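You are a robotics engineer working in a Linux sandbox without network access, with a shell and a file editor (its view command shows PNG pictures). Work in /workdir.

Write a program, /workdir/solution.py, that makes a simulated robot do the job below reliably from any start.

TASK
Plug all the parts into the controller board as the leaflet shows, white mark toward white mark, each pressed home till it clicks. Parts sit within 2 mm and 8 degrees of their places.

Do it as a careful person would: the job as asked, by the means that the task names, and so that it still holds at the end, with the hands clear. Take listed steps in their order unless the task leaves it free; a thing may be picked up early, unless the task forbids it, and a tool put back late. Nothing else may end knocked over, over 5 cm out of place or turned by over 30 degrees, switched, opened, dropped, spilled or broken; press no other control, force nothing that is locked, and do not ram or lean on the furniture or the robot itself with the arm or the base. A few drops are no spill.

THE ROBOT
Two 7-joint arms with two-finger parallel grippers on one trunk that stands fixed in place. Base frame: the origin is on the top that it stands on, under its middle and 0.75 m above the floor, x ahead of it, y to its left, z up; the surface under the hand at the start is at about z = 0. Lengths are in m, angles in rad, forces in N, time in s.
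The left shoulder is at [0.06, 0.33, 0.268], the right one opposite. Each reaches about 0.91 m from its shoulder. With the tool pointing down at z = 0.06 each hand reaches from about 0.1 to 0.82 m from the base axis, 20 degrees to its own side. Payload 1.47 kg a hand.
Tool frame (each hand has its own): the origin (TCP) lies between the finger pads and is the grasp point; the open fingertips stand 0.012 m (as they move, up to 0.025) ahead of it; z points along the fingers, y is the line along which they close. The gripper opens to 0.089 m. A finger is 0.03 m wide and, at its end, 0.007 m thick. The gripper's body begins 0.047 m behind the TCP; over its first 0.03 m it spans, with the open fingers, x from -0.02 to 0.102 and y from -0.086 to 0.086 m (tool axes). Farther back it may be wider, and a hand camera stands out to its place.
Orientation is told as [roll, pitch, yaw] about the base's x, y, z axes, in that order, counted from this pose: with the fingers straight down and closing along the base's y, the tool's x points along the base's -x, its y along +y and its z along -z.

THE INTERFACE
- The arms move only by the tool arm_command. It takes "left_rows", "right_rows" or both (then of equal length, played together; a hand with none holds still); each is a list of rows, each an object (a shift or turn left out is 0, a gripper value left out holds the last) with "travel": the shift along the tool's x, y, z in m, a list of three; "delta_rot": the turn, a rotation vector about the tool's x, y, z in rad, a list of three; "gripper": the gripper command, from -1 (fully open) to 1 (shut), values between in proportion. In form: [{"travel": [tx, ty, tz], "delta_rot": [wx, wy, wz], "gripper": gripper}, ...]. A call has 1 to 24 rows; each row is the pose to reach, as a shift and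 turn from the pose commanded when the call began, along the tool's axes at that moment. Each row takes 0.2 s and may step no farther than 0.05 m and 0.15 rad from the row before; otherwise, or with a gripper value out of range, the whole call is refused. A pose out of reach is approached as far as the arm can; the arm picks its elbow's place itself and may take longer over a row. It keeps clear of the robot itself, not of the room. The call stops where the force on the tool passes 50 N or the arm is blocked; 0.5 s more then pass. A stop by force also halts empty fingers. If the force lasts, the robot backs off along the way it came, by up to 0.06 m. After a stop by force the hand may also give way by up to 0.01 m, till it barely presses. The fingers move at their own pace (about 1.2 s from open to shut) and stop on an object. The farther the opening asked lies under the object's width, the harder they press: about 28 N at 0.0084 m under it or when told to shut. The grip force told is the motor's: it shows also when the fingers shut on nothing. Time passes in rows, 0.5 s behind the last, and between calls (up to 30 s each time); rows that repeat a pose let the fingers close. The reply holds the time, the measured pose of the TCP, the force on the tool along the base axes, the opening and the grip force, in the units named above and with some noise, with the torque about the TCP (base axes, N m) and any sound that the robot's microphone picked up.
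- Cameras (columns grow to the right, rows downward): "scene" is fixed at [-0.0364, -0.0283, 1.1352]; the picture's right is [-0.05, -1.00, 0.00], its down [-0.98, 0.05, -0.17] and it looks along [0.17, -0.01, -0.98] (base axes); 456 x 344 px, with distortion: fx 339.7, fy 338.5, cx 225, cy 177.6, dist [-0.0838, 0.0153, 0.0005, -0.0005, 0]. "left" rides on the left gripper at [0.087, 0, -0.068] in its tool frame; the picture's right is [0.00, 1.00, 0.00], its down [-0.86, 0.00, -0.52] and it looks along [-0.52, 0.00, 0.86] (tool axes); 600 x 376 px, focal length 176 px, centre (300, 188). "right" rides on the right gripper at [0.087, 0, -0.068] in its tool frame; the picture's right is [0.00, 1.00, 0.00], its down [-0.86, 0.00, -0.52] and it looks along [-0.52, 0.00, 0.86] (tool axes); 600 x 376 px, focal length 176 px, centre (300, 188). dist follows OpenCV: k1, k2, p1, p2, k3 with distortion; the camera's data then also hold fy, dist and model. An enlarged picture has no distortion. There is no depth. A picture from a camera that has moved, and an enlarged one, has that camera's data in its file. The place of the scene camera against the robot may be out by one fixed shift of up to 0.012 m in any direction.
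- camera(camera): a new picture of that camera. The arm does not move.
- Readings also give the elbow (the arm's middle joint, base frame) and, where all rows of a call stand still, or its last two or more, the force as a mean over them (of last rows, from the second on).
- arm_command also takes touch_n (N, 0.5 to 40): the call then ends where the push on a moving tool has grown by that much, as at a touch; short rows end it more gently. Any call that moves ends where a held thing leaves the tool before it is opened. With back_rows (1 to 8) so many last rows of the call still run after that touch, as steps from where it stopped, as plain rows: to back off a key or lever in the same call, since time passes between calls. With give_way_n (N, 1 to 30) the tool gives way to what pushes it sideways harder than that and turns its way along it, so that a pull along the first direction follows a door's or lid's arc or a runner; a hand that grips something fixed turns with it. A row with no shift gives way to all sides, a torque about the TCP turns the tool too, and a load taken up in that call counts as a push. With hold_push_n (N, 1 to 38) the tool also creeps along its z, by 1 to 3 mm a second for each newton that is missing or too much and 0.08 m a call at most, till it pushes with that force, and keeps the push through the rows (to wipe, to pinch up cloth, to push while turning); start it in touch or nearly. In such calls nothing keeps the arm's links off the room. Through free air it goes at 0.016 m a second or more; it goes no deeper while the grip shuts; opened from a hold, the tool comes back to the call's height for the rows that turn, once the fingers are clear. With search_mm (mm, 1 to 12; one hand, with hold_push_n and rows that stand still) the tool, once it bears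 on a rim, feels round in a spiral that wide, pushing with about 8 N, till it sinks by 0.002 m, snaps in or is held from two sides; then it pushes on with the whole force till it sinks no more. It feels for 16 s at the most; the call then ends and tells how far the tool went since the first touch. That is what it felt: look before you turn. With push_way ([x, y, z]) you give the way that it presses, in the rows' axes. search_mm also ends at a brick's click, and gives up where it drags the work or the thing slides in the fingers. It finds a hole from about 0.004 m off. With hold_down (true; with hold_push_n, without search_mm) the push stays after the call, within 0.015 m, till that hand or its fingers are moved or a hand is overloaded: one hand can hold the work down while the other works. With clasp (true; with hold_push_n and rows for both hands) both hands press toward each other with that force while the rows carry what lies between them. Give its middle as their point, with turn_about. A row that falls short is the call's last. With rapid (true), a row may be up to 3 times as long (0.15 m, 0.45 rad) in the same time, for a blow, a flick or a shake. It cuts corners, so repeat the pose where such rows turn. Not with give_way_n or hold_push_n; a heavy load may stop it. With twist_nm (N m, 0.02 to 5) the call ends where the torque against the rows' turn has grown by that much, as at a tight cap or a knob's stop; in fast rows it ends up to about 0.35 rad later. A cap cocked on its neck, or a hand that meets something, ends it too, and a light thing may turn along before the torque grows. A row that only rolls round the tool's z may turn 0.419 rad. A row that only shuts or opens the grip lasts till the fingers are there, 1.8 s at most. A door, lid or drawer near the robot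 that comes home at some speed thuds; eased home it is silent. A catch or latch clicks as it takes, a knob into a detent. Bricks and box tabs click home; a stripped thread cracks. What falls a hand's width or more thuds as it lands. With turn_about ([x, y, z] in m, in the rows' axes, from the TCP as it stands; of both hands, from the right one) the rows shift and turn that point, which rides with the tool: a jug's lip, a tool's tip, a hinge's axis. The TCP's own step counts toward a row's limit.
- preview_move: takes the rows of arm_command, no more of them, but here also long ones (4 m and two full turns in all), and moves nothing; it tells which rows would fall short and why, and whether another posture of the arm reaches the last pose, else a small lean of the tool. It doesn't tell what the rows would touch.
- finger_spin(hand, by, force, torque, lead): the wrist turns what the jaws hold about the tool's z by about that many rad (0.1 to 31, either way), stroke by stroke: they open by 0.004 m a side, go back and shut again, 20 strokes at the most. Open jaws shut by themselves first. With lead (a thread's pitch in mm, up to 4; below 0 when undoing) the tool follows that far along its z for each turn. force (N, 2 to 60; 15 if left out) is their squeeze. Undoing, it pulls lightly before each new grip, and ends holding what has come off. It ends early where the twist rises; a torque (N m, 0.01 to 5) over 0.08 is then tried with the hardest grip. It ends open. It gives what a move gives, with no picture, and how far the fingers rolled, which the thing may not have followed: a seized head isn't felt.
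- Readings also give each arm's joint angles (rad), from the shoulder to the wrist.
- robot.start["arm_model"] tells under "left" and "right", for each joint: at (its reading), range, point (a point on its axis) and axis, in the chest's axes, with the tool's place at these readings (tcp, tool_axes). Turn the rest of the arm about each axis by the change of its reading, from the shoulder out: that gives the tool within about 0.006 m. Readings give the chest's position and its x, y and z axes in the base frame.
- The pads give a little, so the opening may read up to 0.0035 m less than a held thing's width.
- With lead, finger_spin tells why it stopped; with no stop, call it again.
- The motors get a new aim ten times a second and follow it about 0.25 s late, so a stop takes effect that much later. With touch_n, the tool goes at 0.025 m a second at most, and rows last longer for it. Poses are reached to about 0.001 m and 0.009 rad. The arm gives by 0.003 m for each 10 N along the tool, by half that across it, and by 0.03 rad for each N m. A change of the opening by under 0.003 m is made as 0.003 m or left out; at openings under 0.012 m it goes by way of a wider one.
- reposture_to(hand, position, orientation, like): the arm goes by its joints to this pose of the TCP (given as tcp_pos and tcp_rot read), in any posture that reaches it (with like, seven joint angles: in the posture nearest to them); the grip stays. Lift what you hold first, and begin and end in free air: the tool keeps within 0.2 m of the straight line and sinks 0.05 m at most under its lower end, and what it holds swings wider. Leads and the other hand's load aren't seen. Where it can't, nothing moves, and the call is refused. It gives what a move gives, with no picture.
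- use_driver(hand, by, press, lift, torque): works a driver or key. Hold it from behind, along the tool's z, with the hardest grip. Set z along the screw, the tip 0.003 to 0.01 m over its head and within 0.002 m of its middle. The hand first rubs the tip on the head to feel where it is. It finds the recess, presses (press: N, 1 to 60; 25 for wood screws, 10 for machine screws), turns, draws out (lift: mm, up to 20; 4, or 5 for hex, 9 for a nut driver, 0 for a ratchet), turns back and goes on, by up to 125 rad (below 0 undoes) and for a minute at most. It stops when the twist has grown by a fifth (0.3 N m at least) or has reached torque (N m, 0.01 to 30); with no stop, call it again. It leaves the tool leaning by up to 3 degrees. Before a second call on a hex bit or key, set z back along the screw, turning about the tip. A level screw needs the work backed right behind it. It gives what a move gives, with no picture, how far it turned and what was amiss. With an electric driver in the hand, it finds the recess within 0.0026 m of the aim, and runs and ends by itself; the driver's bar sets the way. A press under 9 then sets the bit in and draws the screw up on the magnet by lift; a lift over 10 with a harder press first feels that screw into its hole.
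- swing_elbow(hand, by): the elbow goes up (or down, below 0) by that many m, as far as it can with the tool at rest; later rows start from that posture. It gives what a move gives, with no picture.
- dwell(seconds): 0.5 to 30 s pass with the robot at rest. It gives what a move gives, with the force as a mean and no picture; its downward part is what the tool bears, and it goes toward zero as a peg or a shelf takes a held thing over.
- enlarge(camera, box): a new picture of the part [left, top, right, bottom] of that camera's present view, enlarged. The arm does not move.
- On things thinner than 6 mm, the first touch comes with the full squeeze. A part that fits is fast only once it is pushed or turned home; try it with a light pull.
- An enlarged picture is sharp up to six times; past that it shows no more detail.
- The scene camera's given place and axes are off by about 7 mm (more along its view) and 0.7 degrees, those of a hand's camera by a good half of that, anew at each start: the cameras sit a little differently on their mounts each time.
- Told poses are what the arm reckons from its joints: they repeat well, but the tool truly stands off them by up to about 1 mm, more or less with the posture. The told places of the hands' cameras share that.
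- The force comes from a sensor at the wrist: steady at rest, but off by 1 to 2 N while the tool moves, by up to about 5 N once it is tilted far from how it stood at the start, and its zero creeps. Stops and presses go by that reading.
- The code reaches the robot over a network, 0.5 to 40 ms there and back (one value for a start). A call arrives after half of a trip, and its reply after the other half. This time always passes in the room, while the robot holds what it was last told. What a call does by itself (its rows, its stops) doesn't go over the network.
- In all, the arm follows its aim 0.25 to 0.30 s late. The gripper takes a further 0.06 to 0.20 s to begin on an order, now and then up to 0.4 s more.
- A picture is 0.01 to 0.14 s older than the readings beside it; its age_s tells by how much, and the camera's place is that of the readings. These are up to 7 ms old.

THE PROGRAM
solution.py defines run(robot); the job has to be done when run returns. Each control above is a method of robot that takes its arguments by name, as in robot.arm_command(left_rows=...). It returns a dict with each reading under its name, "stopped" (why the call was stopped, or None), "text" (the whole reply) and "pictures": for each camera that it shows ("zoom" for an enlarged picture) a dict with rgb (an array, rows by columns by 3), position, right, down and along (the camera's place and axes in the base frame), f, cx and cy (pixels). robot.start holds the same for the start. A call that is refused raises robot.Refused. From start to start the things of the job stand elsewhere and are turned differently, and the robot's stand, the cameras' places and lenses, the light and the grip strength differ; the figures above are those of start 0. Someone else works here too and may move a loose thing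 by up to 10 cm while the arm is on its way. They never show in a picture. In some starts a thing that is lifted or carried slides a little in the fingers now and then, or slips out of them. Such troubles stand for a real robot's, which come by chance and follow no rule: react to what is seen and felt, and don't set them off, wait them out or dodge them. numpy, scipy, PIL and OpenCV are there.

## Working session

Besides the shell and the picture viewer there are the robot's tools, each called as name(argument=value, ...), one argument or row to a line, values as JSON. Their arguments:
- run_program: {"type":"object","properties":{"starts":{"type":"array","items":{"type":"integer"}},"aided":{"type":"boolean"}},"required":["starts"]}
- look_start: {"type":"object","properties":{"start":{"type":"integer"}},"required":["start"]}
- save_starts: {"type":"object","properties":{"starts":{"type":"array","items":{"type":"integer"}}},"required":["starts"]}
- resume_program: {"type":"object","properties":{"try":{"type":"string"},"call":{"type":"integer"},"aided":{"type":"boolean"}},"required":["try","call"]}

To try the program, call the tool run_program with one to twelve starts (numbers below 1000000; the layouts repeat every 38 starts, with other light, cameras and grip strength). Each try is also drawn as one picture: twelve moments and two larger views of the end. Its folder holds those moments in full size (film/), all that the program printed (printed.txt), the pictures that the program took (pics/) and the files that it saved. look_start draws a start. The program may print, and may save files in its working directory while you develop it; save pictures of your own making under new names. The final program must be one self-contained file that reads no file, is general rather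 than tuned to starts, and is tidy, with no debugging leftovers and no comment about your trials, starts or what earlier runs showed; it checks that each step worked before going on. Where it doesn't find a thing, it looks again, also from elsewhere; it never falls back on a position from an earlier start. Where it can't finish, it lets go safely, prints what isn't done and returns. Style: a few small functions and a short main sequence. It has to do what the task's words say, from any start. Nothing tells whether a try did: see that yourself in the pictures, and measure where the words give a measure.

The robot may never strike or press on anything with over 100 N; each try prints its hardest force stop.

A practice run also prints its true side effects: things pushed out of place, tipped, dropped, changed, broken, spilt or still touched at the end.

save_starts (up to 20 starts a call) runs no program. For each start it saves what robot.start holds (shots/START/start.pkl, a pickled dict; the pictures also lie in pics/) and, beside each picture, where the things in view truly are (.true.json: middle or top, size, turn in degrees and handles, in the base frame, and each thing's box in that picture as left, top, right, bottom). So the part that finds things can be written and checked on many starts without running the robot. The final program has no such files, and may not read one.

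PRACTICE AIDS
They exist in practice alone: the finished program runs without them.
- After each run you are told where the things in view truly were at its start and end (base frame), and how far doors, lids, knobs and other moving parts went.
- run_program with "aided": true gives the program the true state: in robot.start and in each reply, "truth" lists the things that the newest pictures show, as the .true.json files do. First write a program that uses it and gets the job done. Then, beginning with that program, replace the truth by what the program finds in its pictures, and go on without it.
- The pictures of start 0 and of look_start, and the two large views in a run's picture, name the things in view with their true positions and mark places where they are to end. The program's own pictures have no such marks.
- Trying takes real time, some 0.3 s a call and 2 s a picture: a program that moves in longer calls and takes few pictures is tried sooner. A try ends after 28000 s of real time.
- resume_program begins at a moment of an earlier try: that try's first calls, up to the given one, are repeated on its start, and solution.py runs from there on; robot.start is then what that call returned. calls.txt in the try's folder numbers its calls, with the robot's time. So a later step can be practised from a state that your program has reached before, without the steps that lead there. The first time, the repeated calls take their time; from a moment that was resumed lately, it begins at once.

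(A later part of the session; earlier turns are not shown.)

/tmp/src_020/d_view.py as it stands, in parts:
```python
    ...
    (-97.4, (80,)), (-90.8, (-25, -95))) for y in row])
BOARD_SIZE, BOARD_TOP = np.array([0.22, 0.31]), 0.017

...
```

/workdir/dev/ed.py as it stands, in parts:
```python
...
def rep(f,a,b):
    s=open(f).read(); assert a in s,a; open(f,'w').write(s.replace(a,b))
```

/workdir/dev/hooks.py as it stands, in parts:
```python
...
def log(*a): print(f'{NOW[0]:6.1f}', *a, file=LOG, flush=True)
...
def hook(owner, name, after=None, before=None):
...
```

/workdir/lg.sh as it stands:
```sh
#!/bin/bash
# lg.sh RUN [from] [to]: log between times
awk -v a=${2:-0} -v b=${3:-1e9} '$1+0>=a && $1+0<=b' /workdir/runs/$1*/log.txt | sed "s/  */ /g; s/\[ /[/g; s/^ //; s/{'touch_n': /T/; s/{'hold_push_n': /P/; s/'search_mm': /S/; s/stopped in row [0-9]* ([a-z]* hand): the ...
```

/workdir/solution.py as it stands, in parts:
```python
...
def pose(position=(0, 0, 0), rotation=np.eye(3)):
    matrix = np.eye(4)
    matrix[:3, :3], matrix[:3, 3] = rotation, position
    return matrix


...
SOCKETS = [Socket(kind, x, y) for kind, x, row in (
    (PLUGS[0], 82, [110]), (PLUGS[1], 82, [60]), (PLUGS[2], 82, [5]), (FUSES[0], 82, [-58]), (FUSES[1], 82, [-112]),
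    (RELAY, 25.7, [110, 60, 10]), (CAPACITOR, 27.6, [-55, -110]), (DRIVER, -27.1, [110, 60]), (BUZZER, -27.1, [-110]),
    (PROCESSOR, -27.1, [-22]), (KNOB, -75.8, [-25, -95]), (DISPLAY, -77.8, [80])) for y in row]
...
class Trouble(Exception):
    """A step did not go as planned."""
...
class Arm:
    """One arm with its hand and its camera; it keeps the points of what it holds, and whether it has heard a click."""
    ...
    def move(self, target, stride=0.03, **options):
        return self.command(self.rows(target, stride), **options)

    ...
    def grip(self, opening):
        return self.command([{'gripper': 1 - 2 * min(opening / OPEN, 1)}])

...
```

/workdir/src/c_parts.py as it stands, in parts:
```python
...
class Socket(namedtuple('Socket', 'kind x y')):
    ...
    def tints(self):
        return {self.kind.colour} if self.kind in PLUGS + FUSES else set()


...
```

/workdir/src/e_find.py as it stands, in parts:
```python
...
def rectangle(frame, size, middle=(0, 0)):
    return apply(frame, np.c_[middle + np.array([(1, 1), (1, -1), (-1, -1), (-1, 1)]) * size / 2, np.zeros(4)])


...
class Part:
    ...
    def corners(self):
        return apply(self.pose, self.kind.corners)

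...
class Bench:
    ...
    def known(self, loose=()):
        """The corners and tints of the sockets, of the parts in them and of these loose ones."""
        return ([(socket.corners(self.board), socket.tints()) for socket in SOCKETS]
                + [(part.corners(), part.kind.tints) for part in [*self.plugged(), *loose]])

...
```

View /tmp/a.png

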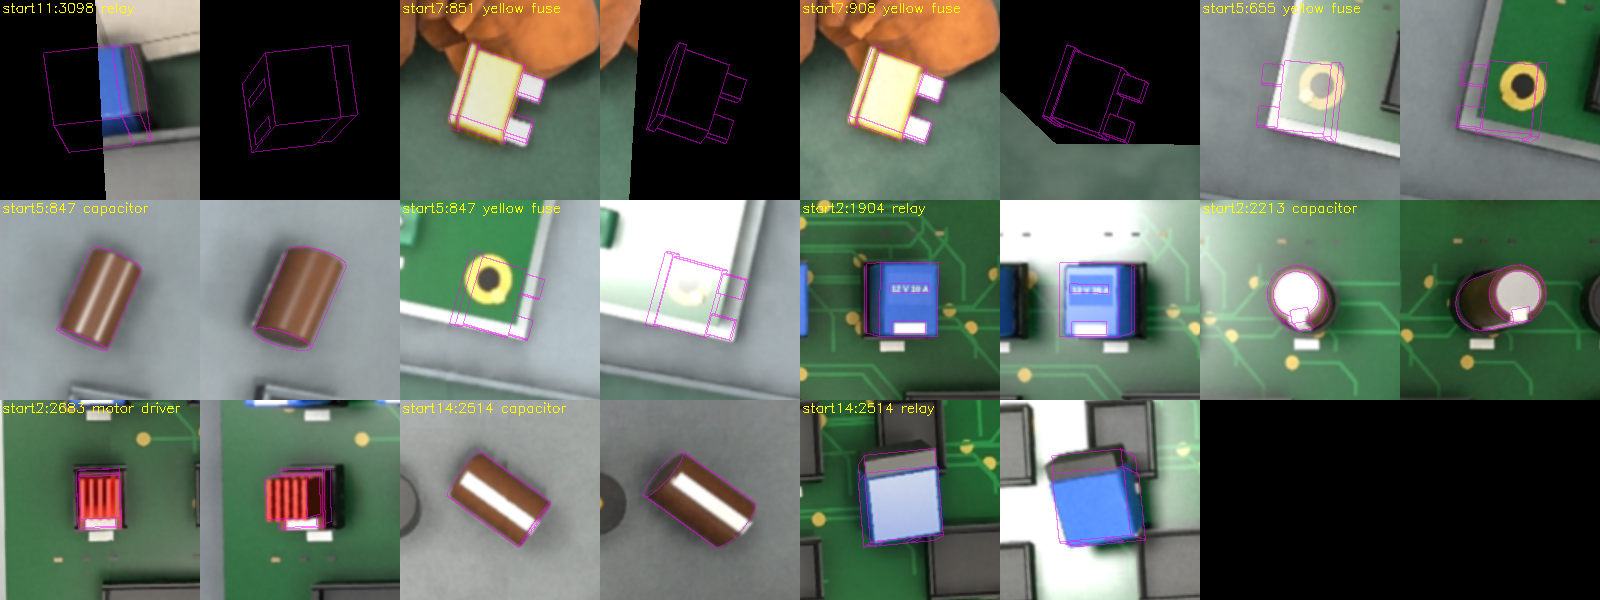

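```bash
cd /workdir && python - <<'E'
import sys; sys.path.insert(0,'dev')
from ed import *
f='src/e_find.py'
rep(f,'''        """The corners and tints of the sockets, of the parts in them and of these loose ones."""
        return ([(socket.corners(self.board), socket.tints()) for socket in SOCKETS]
''','''        """The corners and tints of the board's screws and sockets, of the parts in them and of these loose ones."""
        return ([(rectangle(self.board, 0.024, screw), {'yellow', 'orange'}) for screw in SCREWS]
                + [(socket.corners(self.board), socket.tints()) for socket in SOCKETS]
''')
rep('src/d_view.py',"BOARD_SIZE, BOARD_TOP =","SCREWS = list(product((-0.089, 0.089), (-0.134, 0.134)))\nBOARD_SIZE, BOARD_TOP =")
E
cat > dev/x5.py <<'E'

# ======== dev: drop each part on the board once
CAP = 5000; RNG = np.random.default_rng(int(time.time())); DROPPED = set(); CUR = [None]
hook(Job, 'fill', None, lambda job, s: CUR.__setitem__(0, s))
_insert = Arm.insert
def insert(arm, tool, depth):
    if CUR[0] not in DROPPED:
        DROPPED.add(CUR[0]); a = RNG.uniform(0, 6.3); r = RNG.uniform(0, .05) * (RNG.uniform() < .7)
        arm.move(pose((r * np.cos(a), r * np.sin(a), RNG.uniform(.05, .08))) @ tool)
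        log('DROP', CUR[0].kind.name, arm.tool[:3, 3] * 1e3); arm.load = []; arm.grip(arm.width + .012)
        raise Trouble('dropped for practice')
    return _insert(arm, tool, depth)
Arm.insert = insert
E
timeout 400 python dev/t_drop.py 018_start5:655 018_start5:847 018_start5:715; ./mk.sh dev/hooks.py dev/x5.py; python -m pyflakes solution.py 2>&1 | head
```

```text
018_start5:655 36s 13 old 13 missing ['yellow fuse']
018_start5:847 35s 13 old 14 missing ['yellow fuse']
   new capacitor [ 299.  -150.8   15.9] tilt 90 dir -23 up x m 51 [1.43 1.38 1.29]
   old capacitor [593.7 476.8  20.2] tilt 84 dir 10 up x m 0
   old yellow fu [461.1 108.2  31.8] tilt 7 dir -12 up z m 0
018_start5:715 32s 14 old 14 missing []
1586 solution.py
python3.13: No module named pyflakes
```

run_program(
  starts=[21],
  aided=true,
)

```text
start 21: the program ran to its end; ended at 2880 s after 2124 calls; force stops 0; side effects: none; picture: runs/021_start21/film.png
truly, at the start (base frame, m): plug-in relay middle [0.494, 0.34, 0.012], turned -177.0 degrees; plug-in relay middle [0.27, 0.332, 0.016], turned -43.0 degrees; plug-in relay middle [0.487, -0.179, 0.011], turned 82.0 degrees; smoothing capacitor middle [0.395, -0.078, 0.016], turned -3.0 degrees; smoothing capacitor middle [0.322, -0.203, 0.016], turned -124.0 degrees; two-way terminal plug middle [0.458, 0.559, 0.008], turned 127.0 degrees; three-way terminal plug middle [0.26, 0.465, 0.013], turned -56.0 degrees; four-way terminal plug middle [0.439, -0.138, 0.013], turned 104.0 degrees; yellow plug-in fuse middle [0.488, -0.012, 0.005], turned 76.0 degrees; red plug-in fuse middle [0.174, -0.171, 0.005], turned 89.0 degrees; motor driver module middle [0.333, 0.417, 0.013], turned 20.0 degrees; motor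 driver module middle [0.229, 0.516, 0.013], turned 92.0 degrees; processor module middle [0.245, -0.095, 0.013], turned -90.0 degrees; plug-in buzzer middle [0.345, -0.147, 0.015], turned -59.0 degrees; display module middle [0.139, 0.247, 0.009], turned -176.0 degrees; orange pointer knob middle [0.101, -0.188, 0.009], turned 126.0 degrees
truly, at the end (base frame, m): plug-in relay middle [0.494, 0.34, 0.012], turned -177.0 degrees; plug-in relay middle [0.272, 0.332, 0.016], turned -44.0 degrees; plug-in relay middle [0.487, -0.179, 0.011], turned 82.0 degrees; smoothing capacitor middle [0.395, -0.078, 0.016], turned -3.0 degrees; smoothing capacitor middle [0.322, -0.203, 0.016], turned -124.0 degrees; two-way terminal plug middle [0.411, 0.23, 0.033], turned -90.0 degrees; three-way terminal plug middle [0.411, 0.18, 0.033], turned -90.0 degrees; four-way terminal plug middle [0.411, 0.125, 0.033], turned -91.0 degrees; yellow plug-in fuse middle [0.412, 0.063, 0.037], turned 90.0 degrees; red plug-in fuse middle [0.41, 0.009, 0.043], turned -94.0 degrees; motor driver module middle [0.333, 0.417, 0.013], turned 20.0 degrees; motor driver module middle [0.229, 0.516, 0.013], turned 91.0 degrees; processor module middle [0.245, -0.095, 0.013], turned -90.0 degrees; plug-in buzzer middle [0.345, -0.147, 0.015], turned -59.0 degrees; display module middle [0.139, 0.247, 0.009], turned -176.0 degrees; orange pointer knob middle [0.101, -0.188, 0.009], turned 126.0 degrees
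dropped for practice
dropped for practice
dropped for practice
dropped for practice
dropped for practice
the red fuse is not where it seemed to be
the red fuse is not where it seemed to be
the red fuse is not where it seemed to be
the red fuse is not where it seemed to be
no red fuse is in sight and in reach
the red fuse is not where it seemed to be
the red fuse is not where it seemed to be
no red fuse is in sight and in reach
the red fuse is not where it seemed to be
the red fuse is not where it seemed to be
no red fuse is in sight and in reach
the red fuse is not where it seemed to be
the red fuse is not where it seemed to be
the red fuse is not where it seemed to be
stopped (left hand): the arm was blocked (arm near the robot's body); the commanded pose is now the measured one
Not plugged in: red fuse, relay, relay, relay, capacitor, capacitor, motor driver, motor driver, buzzer, processor, knob, knob, display
```

```bash
cd /workdir; W=190 ./lg.sh 021_start21 | grep -E "SEEK|FOUND|DROP|FILLED|!! (adv|sur|sea)|INSPECT|PLAN|TAKE|INSERT" | uniq | sed 's/board \[.*\] missing/missing/' | head -150
```

```text
59.3 SEEK survey 38s 17 missing []
59.3 PLAN 2.4s 2-way plug left c 7.9 w 16.0 ([473.6 566.6 31.1] tilt 37 yaw -146) -> spot ([400.5 491.2 35. ] tilt -53 yaw 64)
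97.4 INSPECT v1 0.4s True 2-way plug [459.9 558.1 7.5] tilt 90 dir 37 up x m 227 q [1.6] TRUE two-way term err [1.9 -0.9 -0.5] yaw 127.0 tilt 90
97.4 PLAN 2.3s 2-way plug left c 5.3 w 16.0 ([472.3 567.5 31.3] tilt 30 yaw -143) -> spot ([399.2 492. 32.4] tilt -60 yaw 67)
97.4 TAKE 2-way plug
119.8 PLAN 0.2s 2-way plug left c 0.7 w 16.0 ([392.3 475.5 36.7] tilt -0 yaw 67) -> SEAT ([417.5 230.7 52.7] tilt 0 yaw 0)
125.2 INSPECT v2 0.4s True 2-way plug [390.9 469.4 16.8] tilt 0 dir 68 up z m 111 q [1.8] TRUE two-way term err [0.9 -0.6 -0.2] yaw -23.0 tilt 0
125.2 PLAN 0.2s 2-way plug left c -0.9 w 16.0 ([393.2 475. 36.7] tilt -0 yaw 68) -> SEAT ([417.5 230.7 52.7] tilt -0 yaw 0)
125.2 TAKE 2-way plug
137.4 DROP 2-way plug [418.7 228.5 121.1]
140.1 !! advance Trouble dropped for practice
150.7 SEEK search 7s 17 missing []
150.7 FOUND 2-way plug [385. 247.3 24. ] tilt 89 dir 159 up x m 108 TRUE two-way term err [1. -0.7 -1. ] yaw -111.0 tilt 90
150.7 PLAN 4.6s 2-way plug left c 14.2 w 16.0 ([385.5 247.1 51.5] tilt 1 yaw 159) -> spot ([390. 460. 40.1] tilt 0 yaw 159)
167.8 INSPECT v7 0.5s True 2-way plug [380.4 251.1 25. ] tilt 90 dir 132 up y m 10 q [1.6] TRUE two-way term err [-3.6 3.1 0. ] yaw -111.0 tilt 90
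173.6 INSPECT v8 0.7s True 2-way plug [387.3 253.1 24.5] tilt 90 dir -89 up x m 20 q [1.6 1.3] TRUE two-way term err [3.3 5.1 -0.5] yaw -111.0 tilt 90
178.1 INSPECT v9 1.1s True 2-way plug [387.1 252.7 24.5] tilt 90 dir -87 up x m 2 q [1.3 1.6 1.3] TRUE two-way term err [3.1 4.7 -0.5] yaw -111.0 tilt 90
178.1 PLAN 2.0s 2-way plug left c 9.3 w 16.0 ([388.5 231. 52.1] tilt -60 yaw -87) -> spot ([413. 475.2 38.7] tilt 30 yaw -147)
185.1 INSPECT v10 1.7s True 2-way plug [384. 247.8 24.2] tilt 87 dir -22 up x m 67 q [1.8 1.5 1.2 1.4] TRUE two-way term err [-0. -0.2 -0.8] yaw -111.0 tilt 90
185.1 PLAN 2.8s 2-way plug left c 8.5 w 16.0 ([400. 241.4 47.9] tilt 34 yaw 158) -> spot ([398.6 481.3 35.1] tilt -53 yaw 68)
195.1 INSPECT v11 1.8s True 2-way plug [384. 247.9 24.1] tilt 90 dir 159 up x m 140 q [1.8 2. 1.8 1.7] TRUE two-way term err [-0. -0.1 -0.9] yaw -111.0 tilt 90
195.1 PLAN 4.6s 2-way plug left c 15.5 w 16.0 ([389.9 244.7 49.9] tilt 30 yaw 159) -> spot ([396.5 461.1 38.4] tilt 30 yaw -171)
195.1 TAKE 2-way plug
217.1 PLAN 1.5s 2-way plug left c 10.6 w 16.0 ([374.6 457.5 36.3] tilt 30 yaw 9) -> spot ([398.4 492.3 32.4] tilt -60 yaw 69)
217.1 !! advance Barred ([374.6 457.5 36.3] tilt 30 yaw 9)
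217.1 PLAN 5.7s 2-way plug left c 10.1 w 16.0 ([387.6 459.6 35.2] tilt 15 yaw -171) -> spot ([388.4 471.9 35.2] tilt 15 yaw 129)
231.9 INSPECT v12 0.4s True 2-way plug [392.9 459. 12.5] tilt 90 dir -171 up x m 141 q [2.1] TRUE two-way term err [1.9 -0. -0.5] yaw -80.0 tilt 90
231.9 PLAN 5.5s 2-way plug left c 9.4 w 16.0 ([395.9 459.4 32.2] tilt 0 yaw -171) -> spot ([391.9 467.7 32.2] tilt 0 yaw 129)
231.9 TAKE 2-way plug
254.3 PLAN 2.5s 2-way plug left c 7.2 w 16.0 ([376.2 486.9 32.6] tilt -60 yaw 129) -> spot ([409.8 473.2 38.7] tilt 30 yaw -171)
263.1 INSPECT v13 0.4s True 2-way plug [389.7 470.7 12.5] tilt 90 dir 129 up x m 161 q [2.3] TRUE two-way term err [1.7 -0.3 -0.5] yaw -141.0 tilt 90
263.1 PLAN 2.6s 2-way plug left c 5.6 w 16.0 ([375.9 487.5 32.6] tilt -60 yaw 129) -> spot ([409.8 473.3 38.7] tilt 30 yaw -171)
263.1 TAKE 2-way plug
284.7 PLAN 0.3s 2-way plug left c 0.7 w 15.0 ([390. 470. 36.7] tilt -0 yaw -81) -> SEAT ([413.1 229.6 52.7] tilt 0 yaw -90)
290.7 INSPECT v14 0.4s True 2-way plug [391.7 470.3 16.8] tilt 0 dir 10 up z m 163 q [1.8] TRUE two-way term err [1.7 0.3 -0.2] yaw -81.0 tilt 0
290.7 PLAN 0.2s 2-way plug left c -1.0 w 15.0 ([391.7 470.3 36.7] tilt -0 yaw -80) -> SEAT ([413.1 229.6 52.7] tilt -0 yaw -90)
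290.7 TAKE 2-way plug
318.8 INSERT True click [-1.6 -0.2 -0.2]
321.5 FILLED 2-way plug True
321.5 PLAN 5.9s 3-way plug left c 16.9 w 23.6 ([264. 466.6 36.3] tilt 30 yaw -148) -> spot ([393.6 470.1 36.3] tilt 30 yaw -178)
333.5 INSPECT v16 0.6s True 3-way plug [261.9 465.1 12.5] tilt 90 dir -146 up x m 221 q [2.1] TRUE three-way te err [1.9 0.1 -0.5] yaw -57.0 tilt 90
333.5 PLAN 5.9s 3-way plug left c 15.5 w 23.6 ([264.9 467.1 36.3] tilt 30 yaw -146) -> spot ([393.6 470.2 36.3] tilt 30 yaw -176)
333.5 TAKE 3-way plug
355.7 PLAN 1.6s 3-way plug left c 12.0 w 23.6 ([370.2 468.7 34.3] tilt -52 yaw -176) -> spot ([408.1 482.1 36.6] tilt 38 yaw -146)
380.9 INSPECT v17 0.5s True 3-way plug [390.5 470.3 12.5] tilt 90 dir -177 up x m 291 q [2.1] TRUE three-way te err [1.5 0.3 -0.5] yaw -86.0 tilt 90
380.9 PLAN 2.0s 3-way plug left c 10.5 w 23.6 ([370.7 469.3 34.3] tilt -52 yaw -177) -> spot ([408.3 481.9 36.6] tilt 38 yaw -147)
380.9 TAKE 3-way plug
403.2 PLAN 0.3s 3-way plug left c 0.6 w 15.0 ([390. 470. 36.7] tilt 0 yaw 123) -> SEAT ([413.4 179.9 52.7] tilt -0 yaw 90)
409.0 INSPECT v18 0.4s True 3-way plug [390.7 469.3 16.8] tilt 0 dir 33 up z m 185 q [1.7] TRUE three-way te err [1.7 -0.7 -0.2] yaw -57.0 tilt 0
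409.0 PLAN 0.3s 3-way plug left c -1.0 w 15.0 ([390.7 469.3 36.7] tilt -0 yaw 123) -> SEAT ([413.4 179.9 52.7] tilt -0 yaw 90)
409.0 TAKE 3-way plug
422.3 DROP 3-way plug [391.3 195.4 120.9]
425.5 !! advance Trouble dropped for practice
436.5 SEEK search 6s 16 missing []
436.5 FOUND 3-way plug [391.3 163.9 26.4] tilt 91 dir -83 up x m 53 TRUE three-way te err [0.3 -1.1 -2.6] yaw -175.0 tilt 90
436.5 PLAN 2.7s 3-way plug left c 9.4 w 23.6 ([389. 141.5 48.7] tilt -59 yaw -84) -> spot ([413.1 462.7 38.4] tilt 30 yaw -173)
453.2 INSPECT v23 0.4s True 3-way plug [390.2 165.4 24.5] tilt 90 dir -83 up x m 98 q [1.9] TRUE three-way te err [-0.8 0.4 -4.5] yaw -175.0 tilt 90
460.7 INSPECT v24 0.9s True 3-way plug [390.3 165.4 24.9] tilt 89 dir -78 up x m 81 q [1.3 1.9] TRUE three-way te err [-0.7 0.4 -4.1] yaw -175.0 tilt 90
460.7 PLAN 3.0s 3-way plug left c 8.9 w 23.6 ([395.1 147.4 52.9] tilt -59 yaw -78) -> spot ([417.3 465.6 35.8] tilt 30 yaw -168)
470.7 INSPECT v25 1.2s True 3-way plug [390.7 164.9 25.5] tilt 90 dir -82 up x m 103 q [2.1 1.3 1.9] TRUE three-way te err [-0.3 -0.1 -3.5] yaw -175.0 tilt 90
470.7 PLAN 2.7s 3-way plug left c 7.0 w 23.6 ([392.5 143.2 46. ] tilt -60 yaw -82) -> spot ([410.3 462.8 38.6] tilt 30 yaw -172)
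470.7 TAKE 3-way plug
494.0 PLAN 0.3s 3-way plug left c 0.5 w 23.6 ([390. 460. 34.1] tilt 0 yaw -172) -> SEAT ([412.6 179.5 50.1] tilt 0 yaw -0)
498.9 INSPECT v26 0.5s True 3-way plug [394.9 459.1 16.8] tilt 0 dir -156 up z m 185 q [1.9] TRUE three-way te err [0.9 -0.9 -0.2] yaw 117.0 tilt 0
498.9 PLAN 0.3s 3-way plug left c -1.0 w 23.6 ([400.4 461.5 36.6] tilt -0 yaw -156) -> SEAT ([406.6 179.5 52.6] tilt -0 yaw -0)
498.9 TAKE 3-way plug
529.2 INSERT True click [-3.4 1.1 -0.6]
531.9 FILLED 3-way plug True
531.9 PLAN 4.0s 4-way plug left c 13.8 w 23.7 ([438.6 -138. 35.6] tilt -0 yaw 103) -> spot ([390. 460. 35.6] tilt 0 yaw -107)
542.3 INSPECT v28 0.4s True 4-way plug [440.1 -139.7 12.5] tilt 90 dir 15 up x m 317 q [2.3] TRUE four-way ter err [1.1 -1.7 -0.5] yaw 104.0 tilt 90
542.3 PLAN 5.6s 4-way plug left c 10.4 w 23.7 ([440.1 -139.7 35.6] tilt 0 yaw 105) -> spot ([390. 460. 35.6] tilt -0 yaw -135)
542.3 TAKE 4-way plug
567.5 PLAN 2.1s 4-way plug left c 7.2 w 31.2 ([376.2 473.8 34.1] tilt -52 yaw 135) -> spot ([410.8 475.6 36.4] tilt 38 yaw -165)
576.6 INSPECT v29 0.4s True 4-way plug [391.2 458. 12.5] tilt 90 dir 135 up x m 330 q [2.7] TRUE four-way ter err [2.2 -1. -0.5] yaw -135.0 tilt 90
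576.6 PLAN 2.1s 4-way plug left c 5.5 w 31.2 ([377.4 471.8 34.1] tilt -52 yaw 135) -> spot ([410.8 475.5 36.4] tilt 38 yaw -165)
576.6 TAKE 4-way plug
597.4 PLAN 0.2s 4-way plug left c 0.7 w 15.0 ([390. 470. 36.7] tilt -0 yaw -75) -> SEAT ([413.1 124.3 52.7] tilt -0 yaw -90)
603.2 INSPECT v30 0.4s True 4-way plug [391.1 470.5 16.8] tilt 0 dir 14 up z m 266 q [1.8] TRUE four-way ter err [1.1 -0.5 -0.2] yaw -76.0 tilt 0
603.2 PLAN 0.2s 4-way plug left c -0.9 w 15.0 ([391.1 470.5 36.7] tilt -0 yaw -76) -> SEAT ([413.1 124.3 52.7] tilt -0 yaw -90)
603.2 TAKE 4-way plug
615.3 DROP 4-way plug [416.9 122.8 125.8]
617.8 !! advance Trouble dropped for practice
632.2 SEEK search 10s 15 missing []
632.2 FOUND 4-way plug [386.8 135.9 23.4] tilt 91 dir 172 up x m 252 TRUE four-way ter err [0.8 -1.1 -1.6] yaw -98.0 tilt 90
632.2 PLAN 2.3s 4-way plug right c 12.1 w 31.2 ([367.3 139.3 52.4] tilt -53 yaw 172) -> spot ([408.1 -207. 36.1] tilt 38 yaw -128)
656.5 INSPECT v35 0.5s True 4-way plug [385. 137.4 24.5] tilt 90 dir 172 up x m 314 q [2.5] TRUE four-way ter err [-1. 0.4 -0.5] yaw -98.0 tilt 90
663.8 INSPECT v36 1.1s True 4-way plug [384.9 137.4 24. ] tilt 89 dir 173 up x m 257 q [1.6 2.5] TRUE four-way ter err [-1.1 0.4 -1. ] yaw -98.0 tilt 90
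663.8 PLAN 3.2s 4-way plug right c 11.6 w 31.2 ([365.8 139.6 53.9] tilt -51 yaw 173) -> spot ([407.9 -206.5 36.6] tilt 38 yaw -127)
675.0 INSPECT v37 1.5s True 4-way plug [385. 137.4 23.9] tilt 88 dir 173 up x m 280 q [2.5 1.4 2.4] TRUE four-way ter err [-1. 0.4 -1.1] yaw -98.0 tilt 90
675.0 PLAN 3.0s 4-way plug right c 10.2 w 31.2 ([366.9 138. 51.9] tilt -58 yaw 172) -> spot ([157.1 146.4 30.8] tilt 30 yaw 172)
675.0 TAKE 4-way plug
698.0 PLAN 0.2s 4-way plug right c 0.8 w 31.2 ([124.1 150.8 31.2] tilt -0 yaw -8) -> SEAT ([406.1 125.1 52.2] tilt -0 yaw 0)
704.7 INSPECT v38 0.4s True 4-way plug [132.1 149.7 11.8] tilt 0 dir -1 up z m 342 q [1.9] TRUE four-way ter err [0.1 -0.3 -0.2] yaw -94.0 tilt 0
704.7 PLAN 0.2s 4-way plug right c -0.8 w 31.2 ([126.1 149.8 31.2] tilt -0 yaw -1) -> SEAT ([406.1 125.1 52.2] tilt -0 yaw 0)
704.7 TAKE 4-way plug
731.5 INSERT True click [-0.5 -0.5 -0.6]
733.9 FILLED 4-way plug True
733.9 PLAN 23.7s yellow fuse right c 16.8 w 27.5 ([482.6 -9.5 31.9] tilt -34 yaw 167) -> spot ([390.9 -232.9 36.8] tilt -30 yaw -73)
765.6 INSPECT v40 0.3s True yellow fuse [487.9 -12. 4.3] tilt 87 dir -14 up x m 459 q [2.8] TRUE yellow plug- err [-0.1 0. -0.7] yaw 76.0 tilt 88
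772.5 INSPECT v41 1.0s True yellow fuse [487.9 -11.5 4.2] tilt 85 dir -11 up x m 387 q [2.7 2.8] TRUE yellow plug- err [-0.1 0.5 -0.8] yaw 76.0 tilt 88
772.5 PLAN 19.5s yellow fuse right c 17.7 w 29.5 ([488.3 -13.9 29.4] tilt 5 yaw -11) -> spot ([389. -227.1 35.1] tilt 0 yaw 109)
795.5 INSPECT v42 1.4s True yellow fuse [487.2 -12.3 4.2] tilt 86 dir -13 up x m 374 q [2.7 2.5 2.8] TRUE yellow plug- err [-0.8 -0.3 -0.8] yaw 76.0 tilt 88
795.5 PLAN 15.7s yellow fuse right c 16.3 w 29.5 ([494.3 -14.5 27.9] tilt 4 yaw -13) -> spot ([393.5 -174. 33.1] tilt 0 yaw 137)
795.5 TAKE yellow fuse
832.1 PLAN 0.6s yellow fuse right c 8.1 w 29.5 ([381.2 -162.6 34.1] tilt -52 yaw 137) -> SEAT ([387.5 62.6 62.1] tilt 38 yaw 1)
838.8 INSPECT v43 0.4s True yellow fuse [399.8 -179. 9.3] tilt 87 dir 137 up x m 292 q [2.7] TRUE yellow plug- err [-0.2 1. -0.7] yaw -133.0 tilt 88
838.8 PLAN 0.4s yellow fuse right c 5.5 w 27.5 ([391.1 -170.9 36.2] tilt -57 yaw 137) -> SEAT ([385.4 62.6 49.7] tilt 30 yaw 1)
838.8 TAKE yellow fuse
856.4 DROP yellow fuse [385.4 62.5 104.3]
859.1 !! advance Trouble dropped for practice
880.9 SEEK search 2s 14 missing []
880.9 FOUND yellow fuse [463.2 44.9 12.7] tilt 99 dir -171 up x m 176 TRUE yellow plug- err [1.2 -1.1 -1.3] yaw -81.0 tilt 102
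880.9 PLAN 6.4s yellow fuse left c 12.4 w 27.5 ([465.4 45.3 36.7] tilt 9 yaw 9) -> spot ([390.9 454.3 33.4] tilt 0 yaw -81)
892.5 INSPECT v48 0.4s True yellow fuse [464.9 45.4 9.3] tilt 87 dir -170 up x m 37 q [2.2] TRUE yellow plug- err [2.9 -0.6 -4.7] yaw -81.0 tilt 102
897.7 INSPECT v49 0.9s True yellow fuse [463.3 45.3 12.9] tilt 101 dir -172 up x m 182 q [2.7 2.3] TRUE yellow plug- err [1.3 -0.7 -1.1] yaw -81.0 tilt 102
897.7 PLAN 11.3s yellow fuse left c 13.1 w 27.5 ([464.9 43.3 38.7] tilt 11 yaw 9) -> spot ([390.9 454. 35.2] tilt 0 yaw -81)
913.9 INSPECT v50 1.4s True yellow fuse [463.5 45.5 12.4] tilt 100 dir -170 up x m 178 q [2.6 2.7 2.4] TRUE yellow plug- err [1.5 -0.5 -1.6] yaw -81.0 tilt 102
913.9 PLAN 6.5s yellow fuse left c 11.5 w 27.5 ([465.2 45.1 37.4] tilt 10 yaw 10) -> spot ([391. 454.2 34.4] tilt 0 yaw -80)
913.9 TAKE yellow fuse
941.2 PLAN 0.6s yellow fuse left c 6.7 w 27.5 ([388.4 469.4 32.4] tilt -60 yaw 100) -> SEAT ([389.7 61.5 46. ] tilt 30 yaw 0)
950.9 INSPECT v51 0.4s True yellow fuse [390.9 459. 9.3] tilt 87 dir 99 up x m 245 q [2.5] TRUE yellow plug- err [1.9 -1. -0.7] yaw -171.0 tilt 88
950.9 PLAN 0.4s yellow fuse left c 4.8 w 27.5 ([389.4 467.8 32.6] tilt -57 yaw 99) -> SEAT ([389.3 61.5 46.6] tilt 30 yaw 0)
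950.9 TAKE yellow fuse
983.7 INSERT True silent [-1. 1.1 2.9]
1007.0 FILLED yellow fuse True
1007.0 PLAN 19.5s red fuse left c 15.7 w 29.5 ([157.2 -171.1 27.4] tilt 2 yaw 180) -> spot ([251.1 -164.4 32.5] tilt 0 yaw 120)
1033.2 !! advance Barred ([157.2 -171.1 27.4] tilt 2 yaw 180)
1033.2 PLAN 22.4s red fuse left c 16.6 w 29.5 ([157.2 -171.1 27.4] tilt -2 yaw -0) -> spot ([374.5 469. 32.5] tilt -0 yaw -30)
1062.4 INSPECT v53 0.5s True red fuse [174.1 -171.7 4.3] tilt 87 dir 180 up x m 343 q [2.6] TRUE red plug-in err [0.1 -0.7 -0.7] yaw 89.0 tilt 88
1069.4 INSPECT v54 1.0s True red fuse [174.9 -171.2 3.7] tilt 86 dir 179 up x m 345 q [2.5 2.4] TRUE red plug-in err [0.9 -0.2 -1.3] yaw 89.0 tilt 88
1069.4 PLAN 25.3s red fuse left c 16.9 w 29.5 ([158.8 -170.9 28.4] tilt -4 yaw -1) -> spot ([374.6 469.2 33.5] tilt -0 yaw -31)
1102.3 INSPECT v55 1.3s True red fuse [174.3 -171.4 3.4] tilt 88 dir 180 up x m 323 q [2.6 2.4 2.5] TRUE red plug-in err [0.3 -0.4 -1.6] yaw 89.0 tilt 88
1102.3 PLAN 25.0s red fuse left c 14.3 w 29.5 ([157.3 -171.3 26.9] tilt -2 yaw -0) -> spot ([251.1 -164.4 32.9] tilt -0 yaw -60)
1102.3 TAKE red fuse
1144.9 PLAN 0.6s red fuse right c 7.3 w 29.5 ([246.4 -156.1 32.4] tilt -60 yaw 120) -> SEAT ([390.6 7.6 64. ] tilt 30 yaw -0)
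1159.6 INSPECT v56 0.4s True red fuse [259.6 -179.2 9.3] tilt 87 dir 120 up x m 291 q [2.6] TRUE red plug-in err [-0.4 0.8 -0.7] yaw 29.0 tilt 88
1159.6 PLAN 0.5s red fuse right c 5.3 w 29.5 ([247.8 -158.4 33.3] tilt -57 yaw 120) -> SEAT ([390.3 7.6 61.6] tilt 30 yaw -0)
1159.6 TAKE red fuse
1177.2 DROP red fuse [387. 7.2 133.8]
1179.9 !! advance Trouble dropped for practice
1203.4 SEEK search 3s 12 missing ['red fuse']
1216.8 SEEK search 2s 13 missing []
1216.8 FOUND red fuse [416.2 1.9 32.5] tilt 0 dir -5 up z m 102 TRUE red plug-in err [6.2 -7.1 -10.5] yaw -94.0 tilt 4
1216.8 PLAN 0.5s red fuse left c 1.4 w 10.0 ([416.2 1.9 54.7] tilt -0 yaw 85) -> SEAT ([411.6 7.4 58.7] tilt -0 yaw 90)
1224.5 INSPECT v64 0.4s True red fuse [409.3 18.8 31.1] tilt 87 dir 79 up y m 48 q [0.6] TRUE red plug-in err [-0.7 9.8 -11.9] yaw -94.0 tilt 4
1230.7 INSPECT v65 0.7s False red fuse [408.9 -0.6 32.5] tilt 0 dir -0 up z m 22 q [0.6 -0.4] TRUE red plug-in err [-1.1 -9.6 -10.5] yaw -94.0 tilt 4
1230.7 !! advance Trouble the red fuse is not where it seemed to be
1259.8 SEEK survey 44s 13 missing []
1259.8 PLAN 0.4s red fuse right c 1.4 w 10.0 ([412.5 -4.1 54.7] tilt -0 yaw -92) -> SEAT ([411.7 9.2 58.7] tilt -0 yaw -90)
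1294.3 INSPECT v66 0.4s True red fuse [406.9 2.2 31.1] tilt 87 dir -87 up y m 22 q [0.6] TRUE red plug-in err [-3.1 -6.8 -11.9] yaw -94.0 tilt 4
```

```bash
cd /workdir && W=210 ./lg.sh 021_start21 2770 | uniq | grep -v "^[0-9.]* PLAN" | head -50; grep -c . runs/021_start21/log.txt;  W=150 ./lg.sh 021_start21 1300 | grep -E "SEEK|FOUND" | sed 's/board \[.*\] missing/missing/' | cut -c1-120 | head -70
```

```text
1969
1317.7 SEEK search 2s 13 missing []
1317.7 FOUND red fuse [416.4 1.3 32.5] tilt 0 dir 174 up z m 102 TRUE red plug-in err [6.4 -7.7 -10.5] yaw -94.0 tilt 4
1344.5 SEEK search 2s 13 missing []
1344.5 FOUND red fuse [416.4 1.1 32.5] tilt 0 dir 174 up z m 102 TRUE red plug-in err [6.4 -7.9 -10.5] yaw -94.0 tilt 4
1371.7 SEEK search 2s 12 missing ['red fuse']
1385.4 SEEK search 2s 12 missing ['red fuse']
1411.4 SEEK search 2s 12 missing ['red fuse']
1430.8 SEEK search 5s 12 missing ['red fuse']
1452.8 SEEK search 2s 12 missing ['red fuse']
1472.2 SEEK search 2s 12 missing ['red fuse']
1489.8 SEEK search 2s 12 missing ['red fuse']
1508.5 SEEK search 2s 12 missing ['red fuse']
1546.3 SEEK survey 29s 12 missing ['red fuse']
1594.7 SEEK search 2s 13 missing []
1594.7 FOUND red fuse [416.1 1.8 32.5] tilt 0 dir 172 up z m 96 TRUE red plug-in err [6.1 -7.2 -10.5] yaw -94.0 tilt 4
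1612.3 SEEK search 2s 13 missing []
1612.3 FOUND red fuse [416.3 1.3 32.5] tilt 0 dir -5 up z m 98 TRUE red plug-in err [6.3 -7.7 -10.5] yaw -94.0 tilt 4
1638.9 SEEK search 3s 12 missing ['red fuse']
1652.3 SEEK search 2s 12 missing ['red fuse']
1671.7 SEEK search 2s 12 missing ['red fuse']
1691.2 SEEK search 2s 12 missing ['red fuse']
1710.6 SEEK search 2s 12 missing ['red fuse']
1730.4 SEEK search 2s 12 missing ['red fuse']
1748.1 SEEK search 2s 12 missing ['red fuse']
1766.5 SEEK search 2s 12 missing ['red fuse']
1803.7 SEEK survey 33s 12 missing ['red fuse']
1858.5 SEEK search 2s 13 missing []
1858.5 FOUND red fuse [416.1 1.3 32.5] tilt 0 dir 173 up z m 95 TRUE red plug-in err [6.1 -7.7 -10.5] yaw -94.0 tilt 4
1876.0 SEEK search 2s 13 missing []
1876.0 FOUND red fuse [416.5 1.3 32.5] tilt 0 dir 176 up z m 101 TRUE red plug-in err [6.5 -7.7 -10.5] yaw -94.0 tilt 4
1904.0 SEEK search 3s 12 missing ['red fuse']
1918.8 SEEK search 2s 12 missing ['red fuse']
1944.6 SEEK search 2s 12 missing ['red fuse']
1962.7 SEEK search 4s 12 missing ['red fuse']
1984.9 SEEK search 2s 12 missing ['red fuse']
2005.0 SEEK search 2s 12 missing ['red fuse']
2023.1 SEEK search 2s 12 missing ['red fuse']
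2042.9 SEEK search 2s 12 missing ['red fuse']
2075.1 SEEK survey 50s 13 missing []
2133.4 SEEK search 2s 13 missing []
2133.4 FOUND red fuse [416. 1.9 32.5] tilt 0 dir -8 up z m 96 TRUE red plug-in err [6. -7.1 -10.5] yaw -94.0 tilt 4
2161.9 SEEK search 2s 13 missing []
2161.9 FOUND red fuse [416.5 1.5 32.5] tilt 0 dir 176 up z m 102 TRUE red plug-in err [6.5 -7.5 -10.5] yaw -94.0 tilt 4
2189.2 SEEK search 2s 12 missing ['red fuse']
2202.7 SEEK search 2s 12 missing ['red fuse']
2228.2 SEEK search 2s 12 missing ['red fuse']
2246.7 SEEK search 5s 12 missing ['red fuse']
2270.9 SEEK search 2s 12 missing ['red fuse']
2292.3 SEEK search 2s 12 missing ['red fuse']
2311.1 SEEK search 2s 12 missing ['red fuse']
2329.0 SEEK search 2s 12 missing ['red fuse']
```

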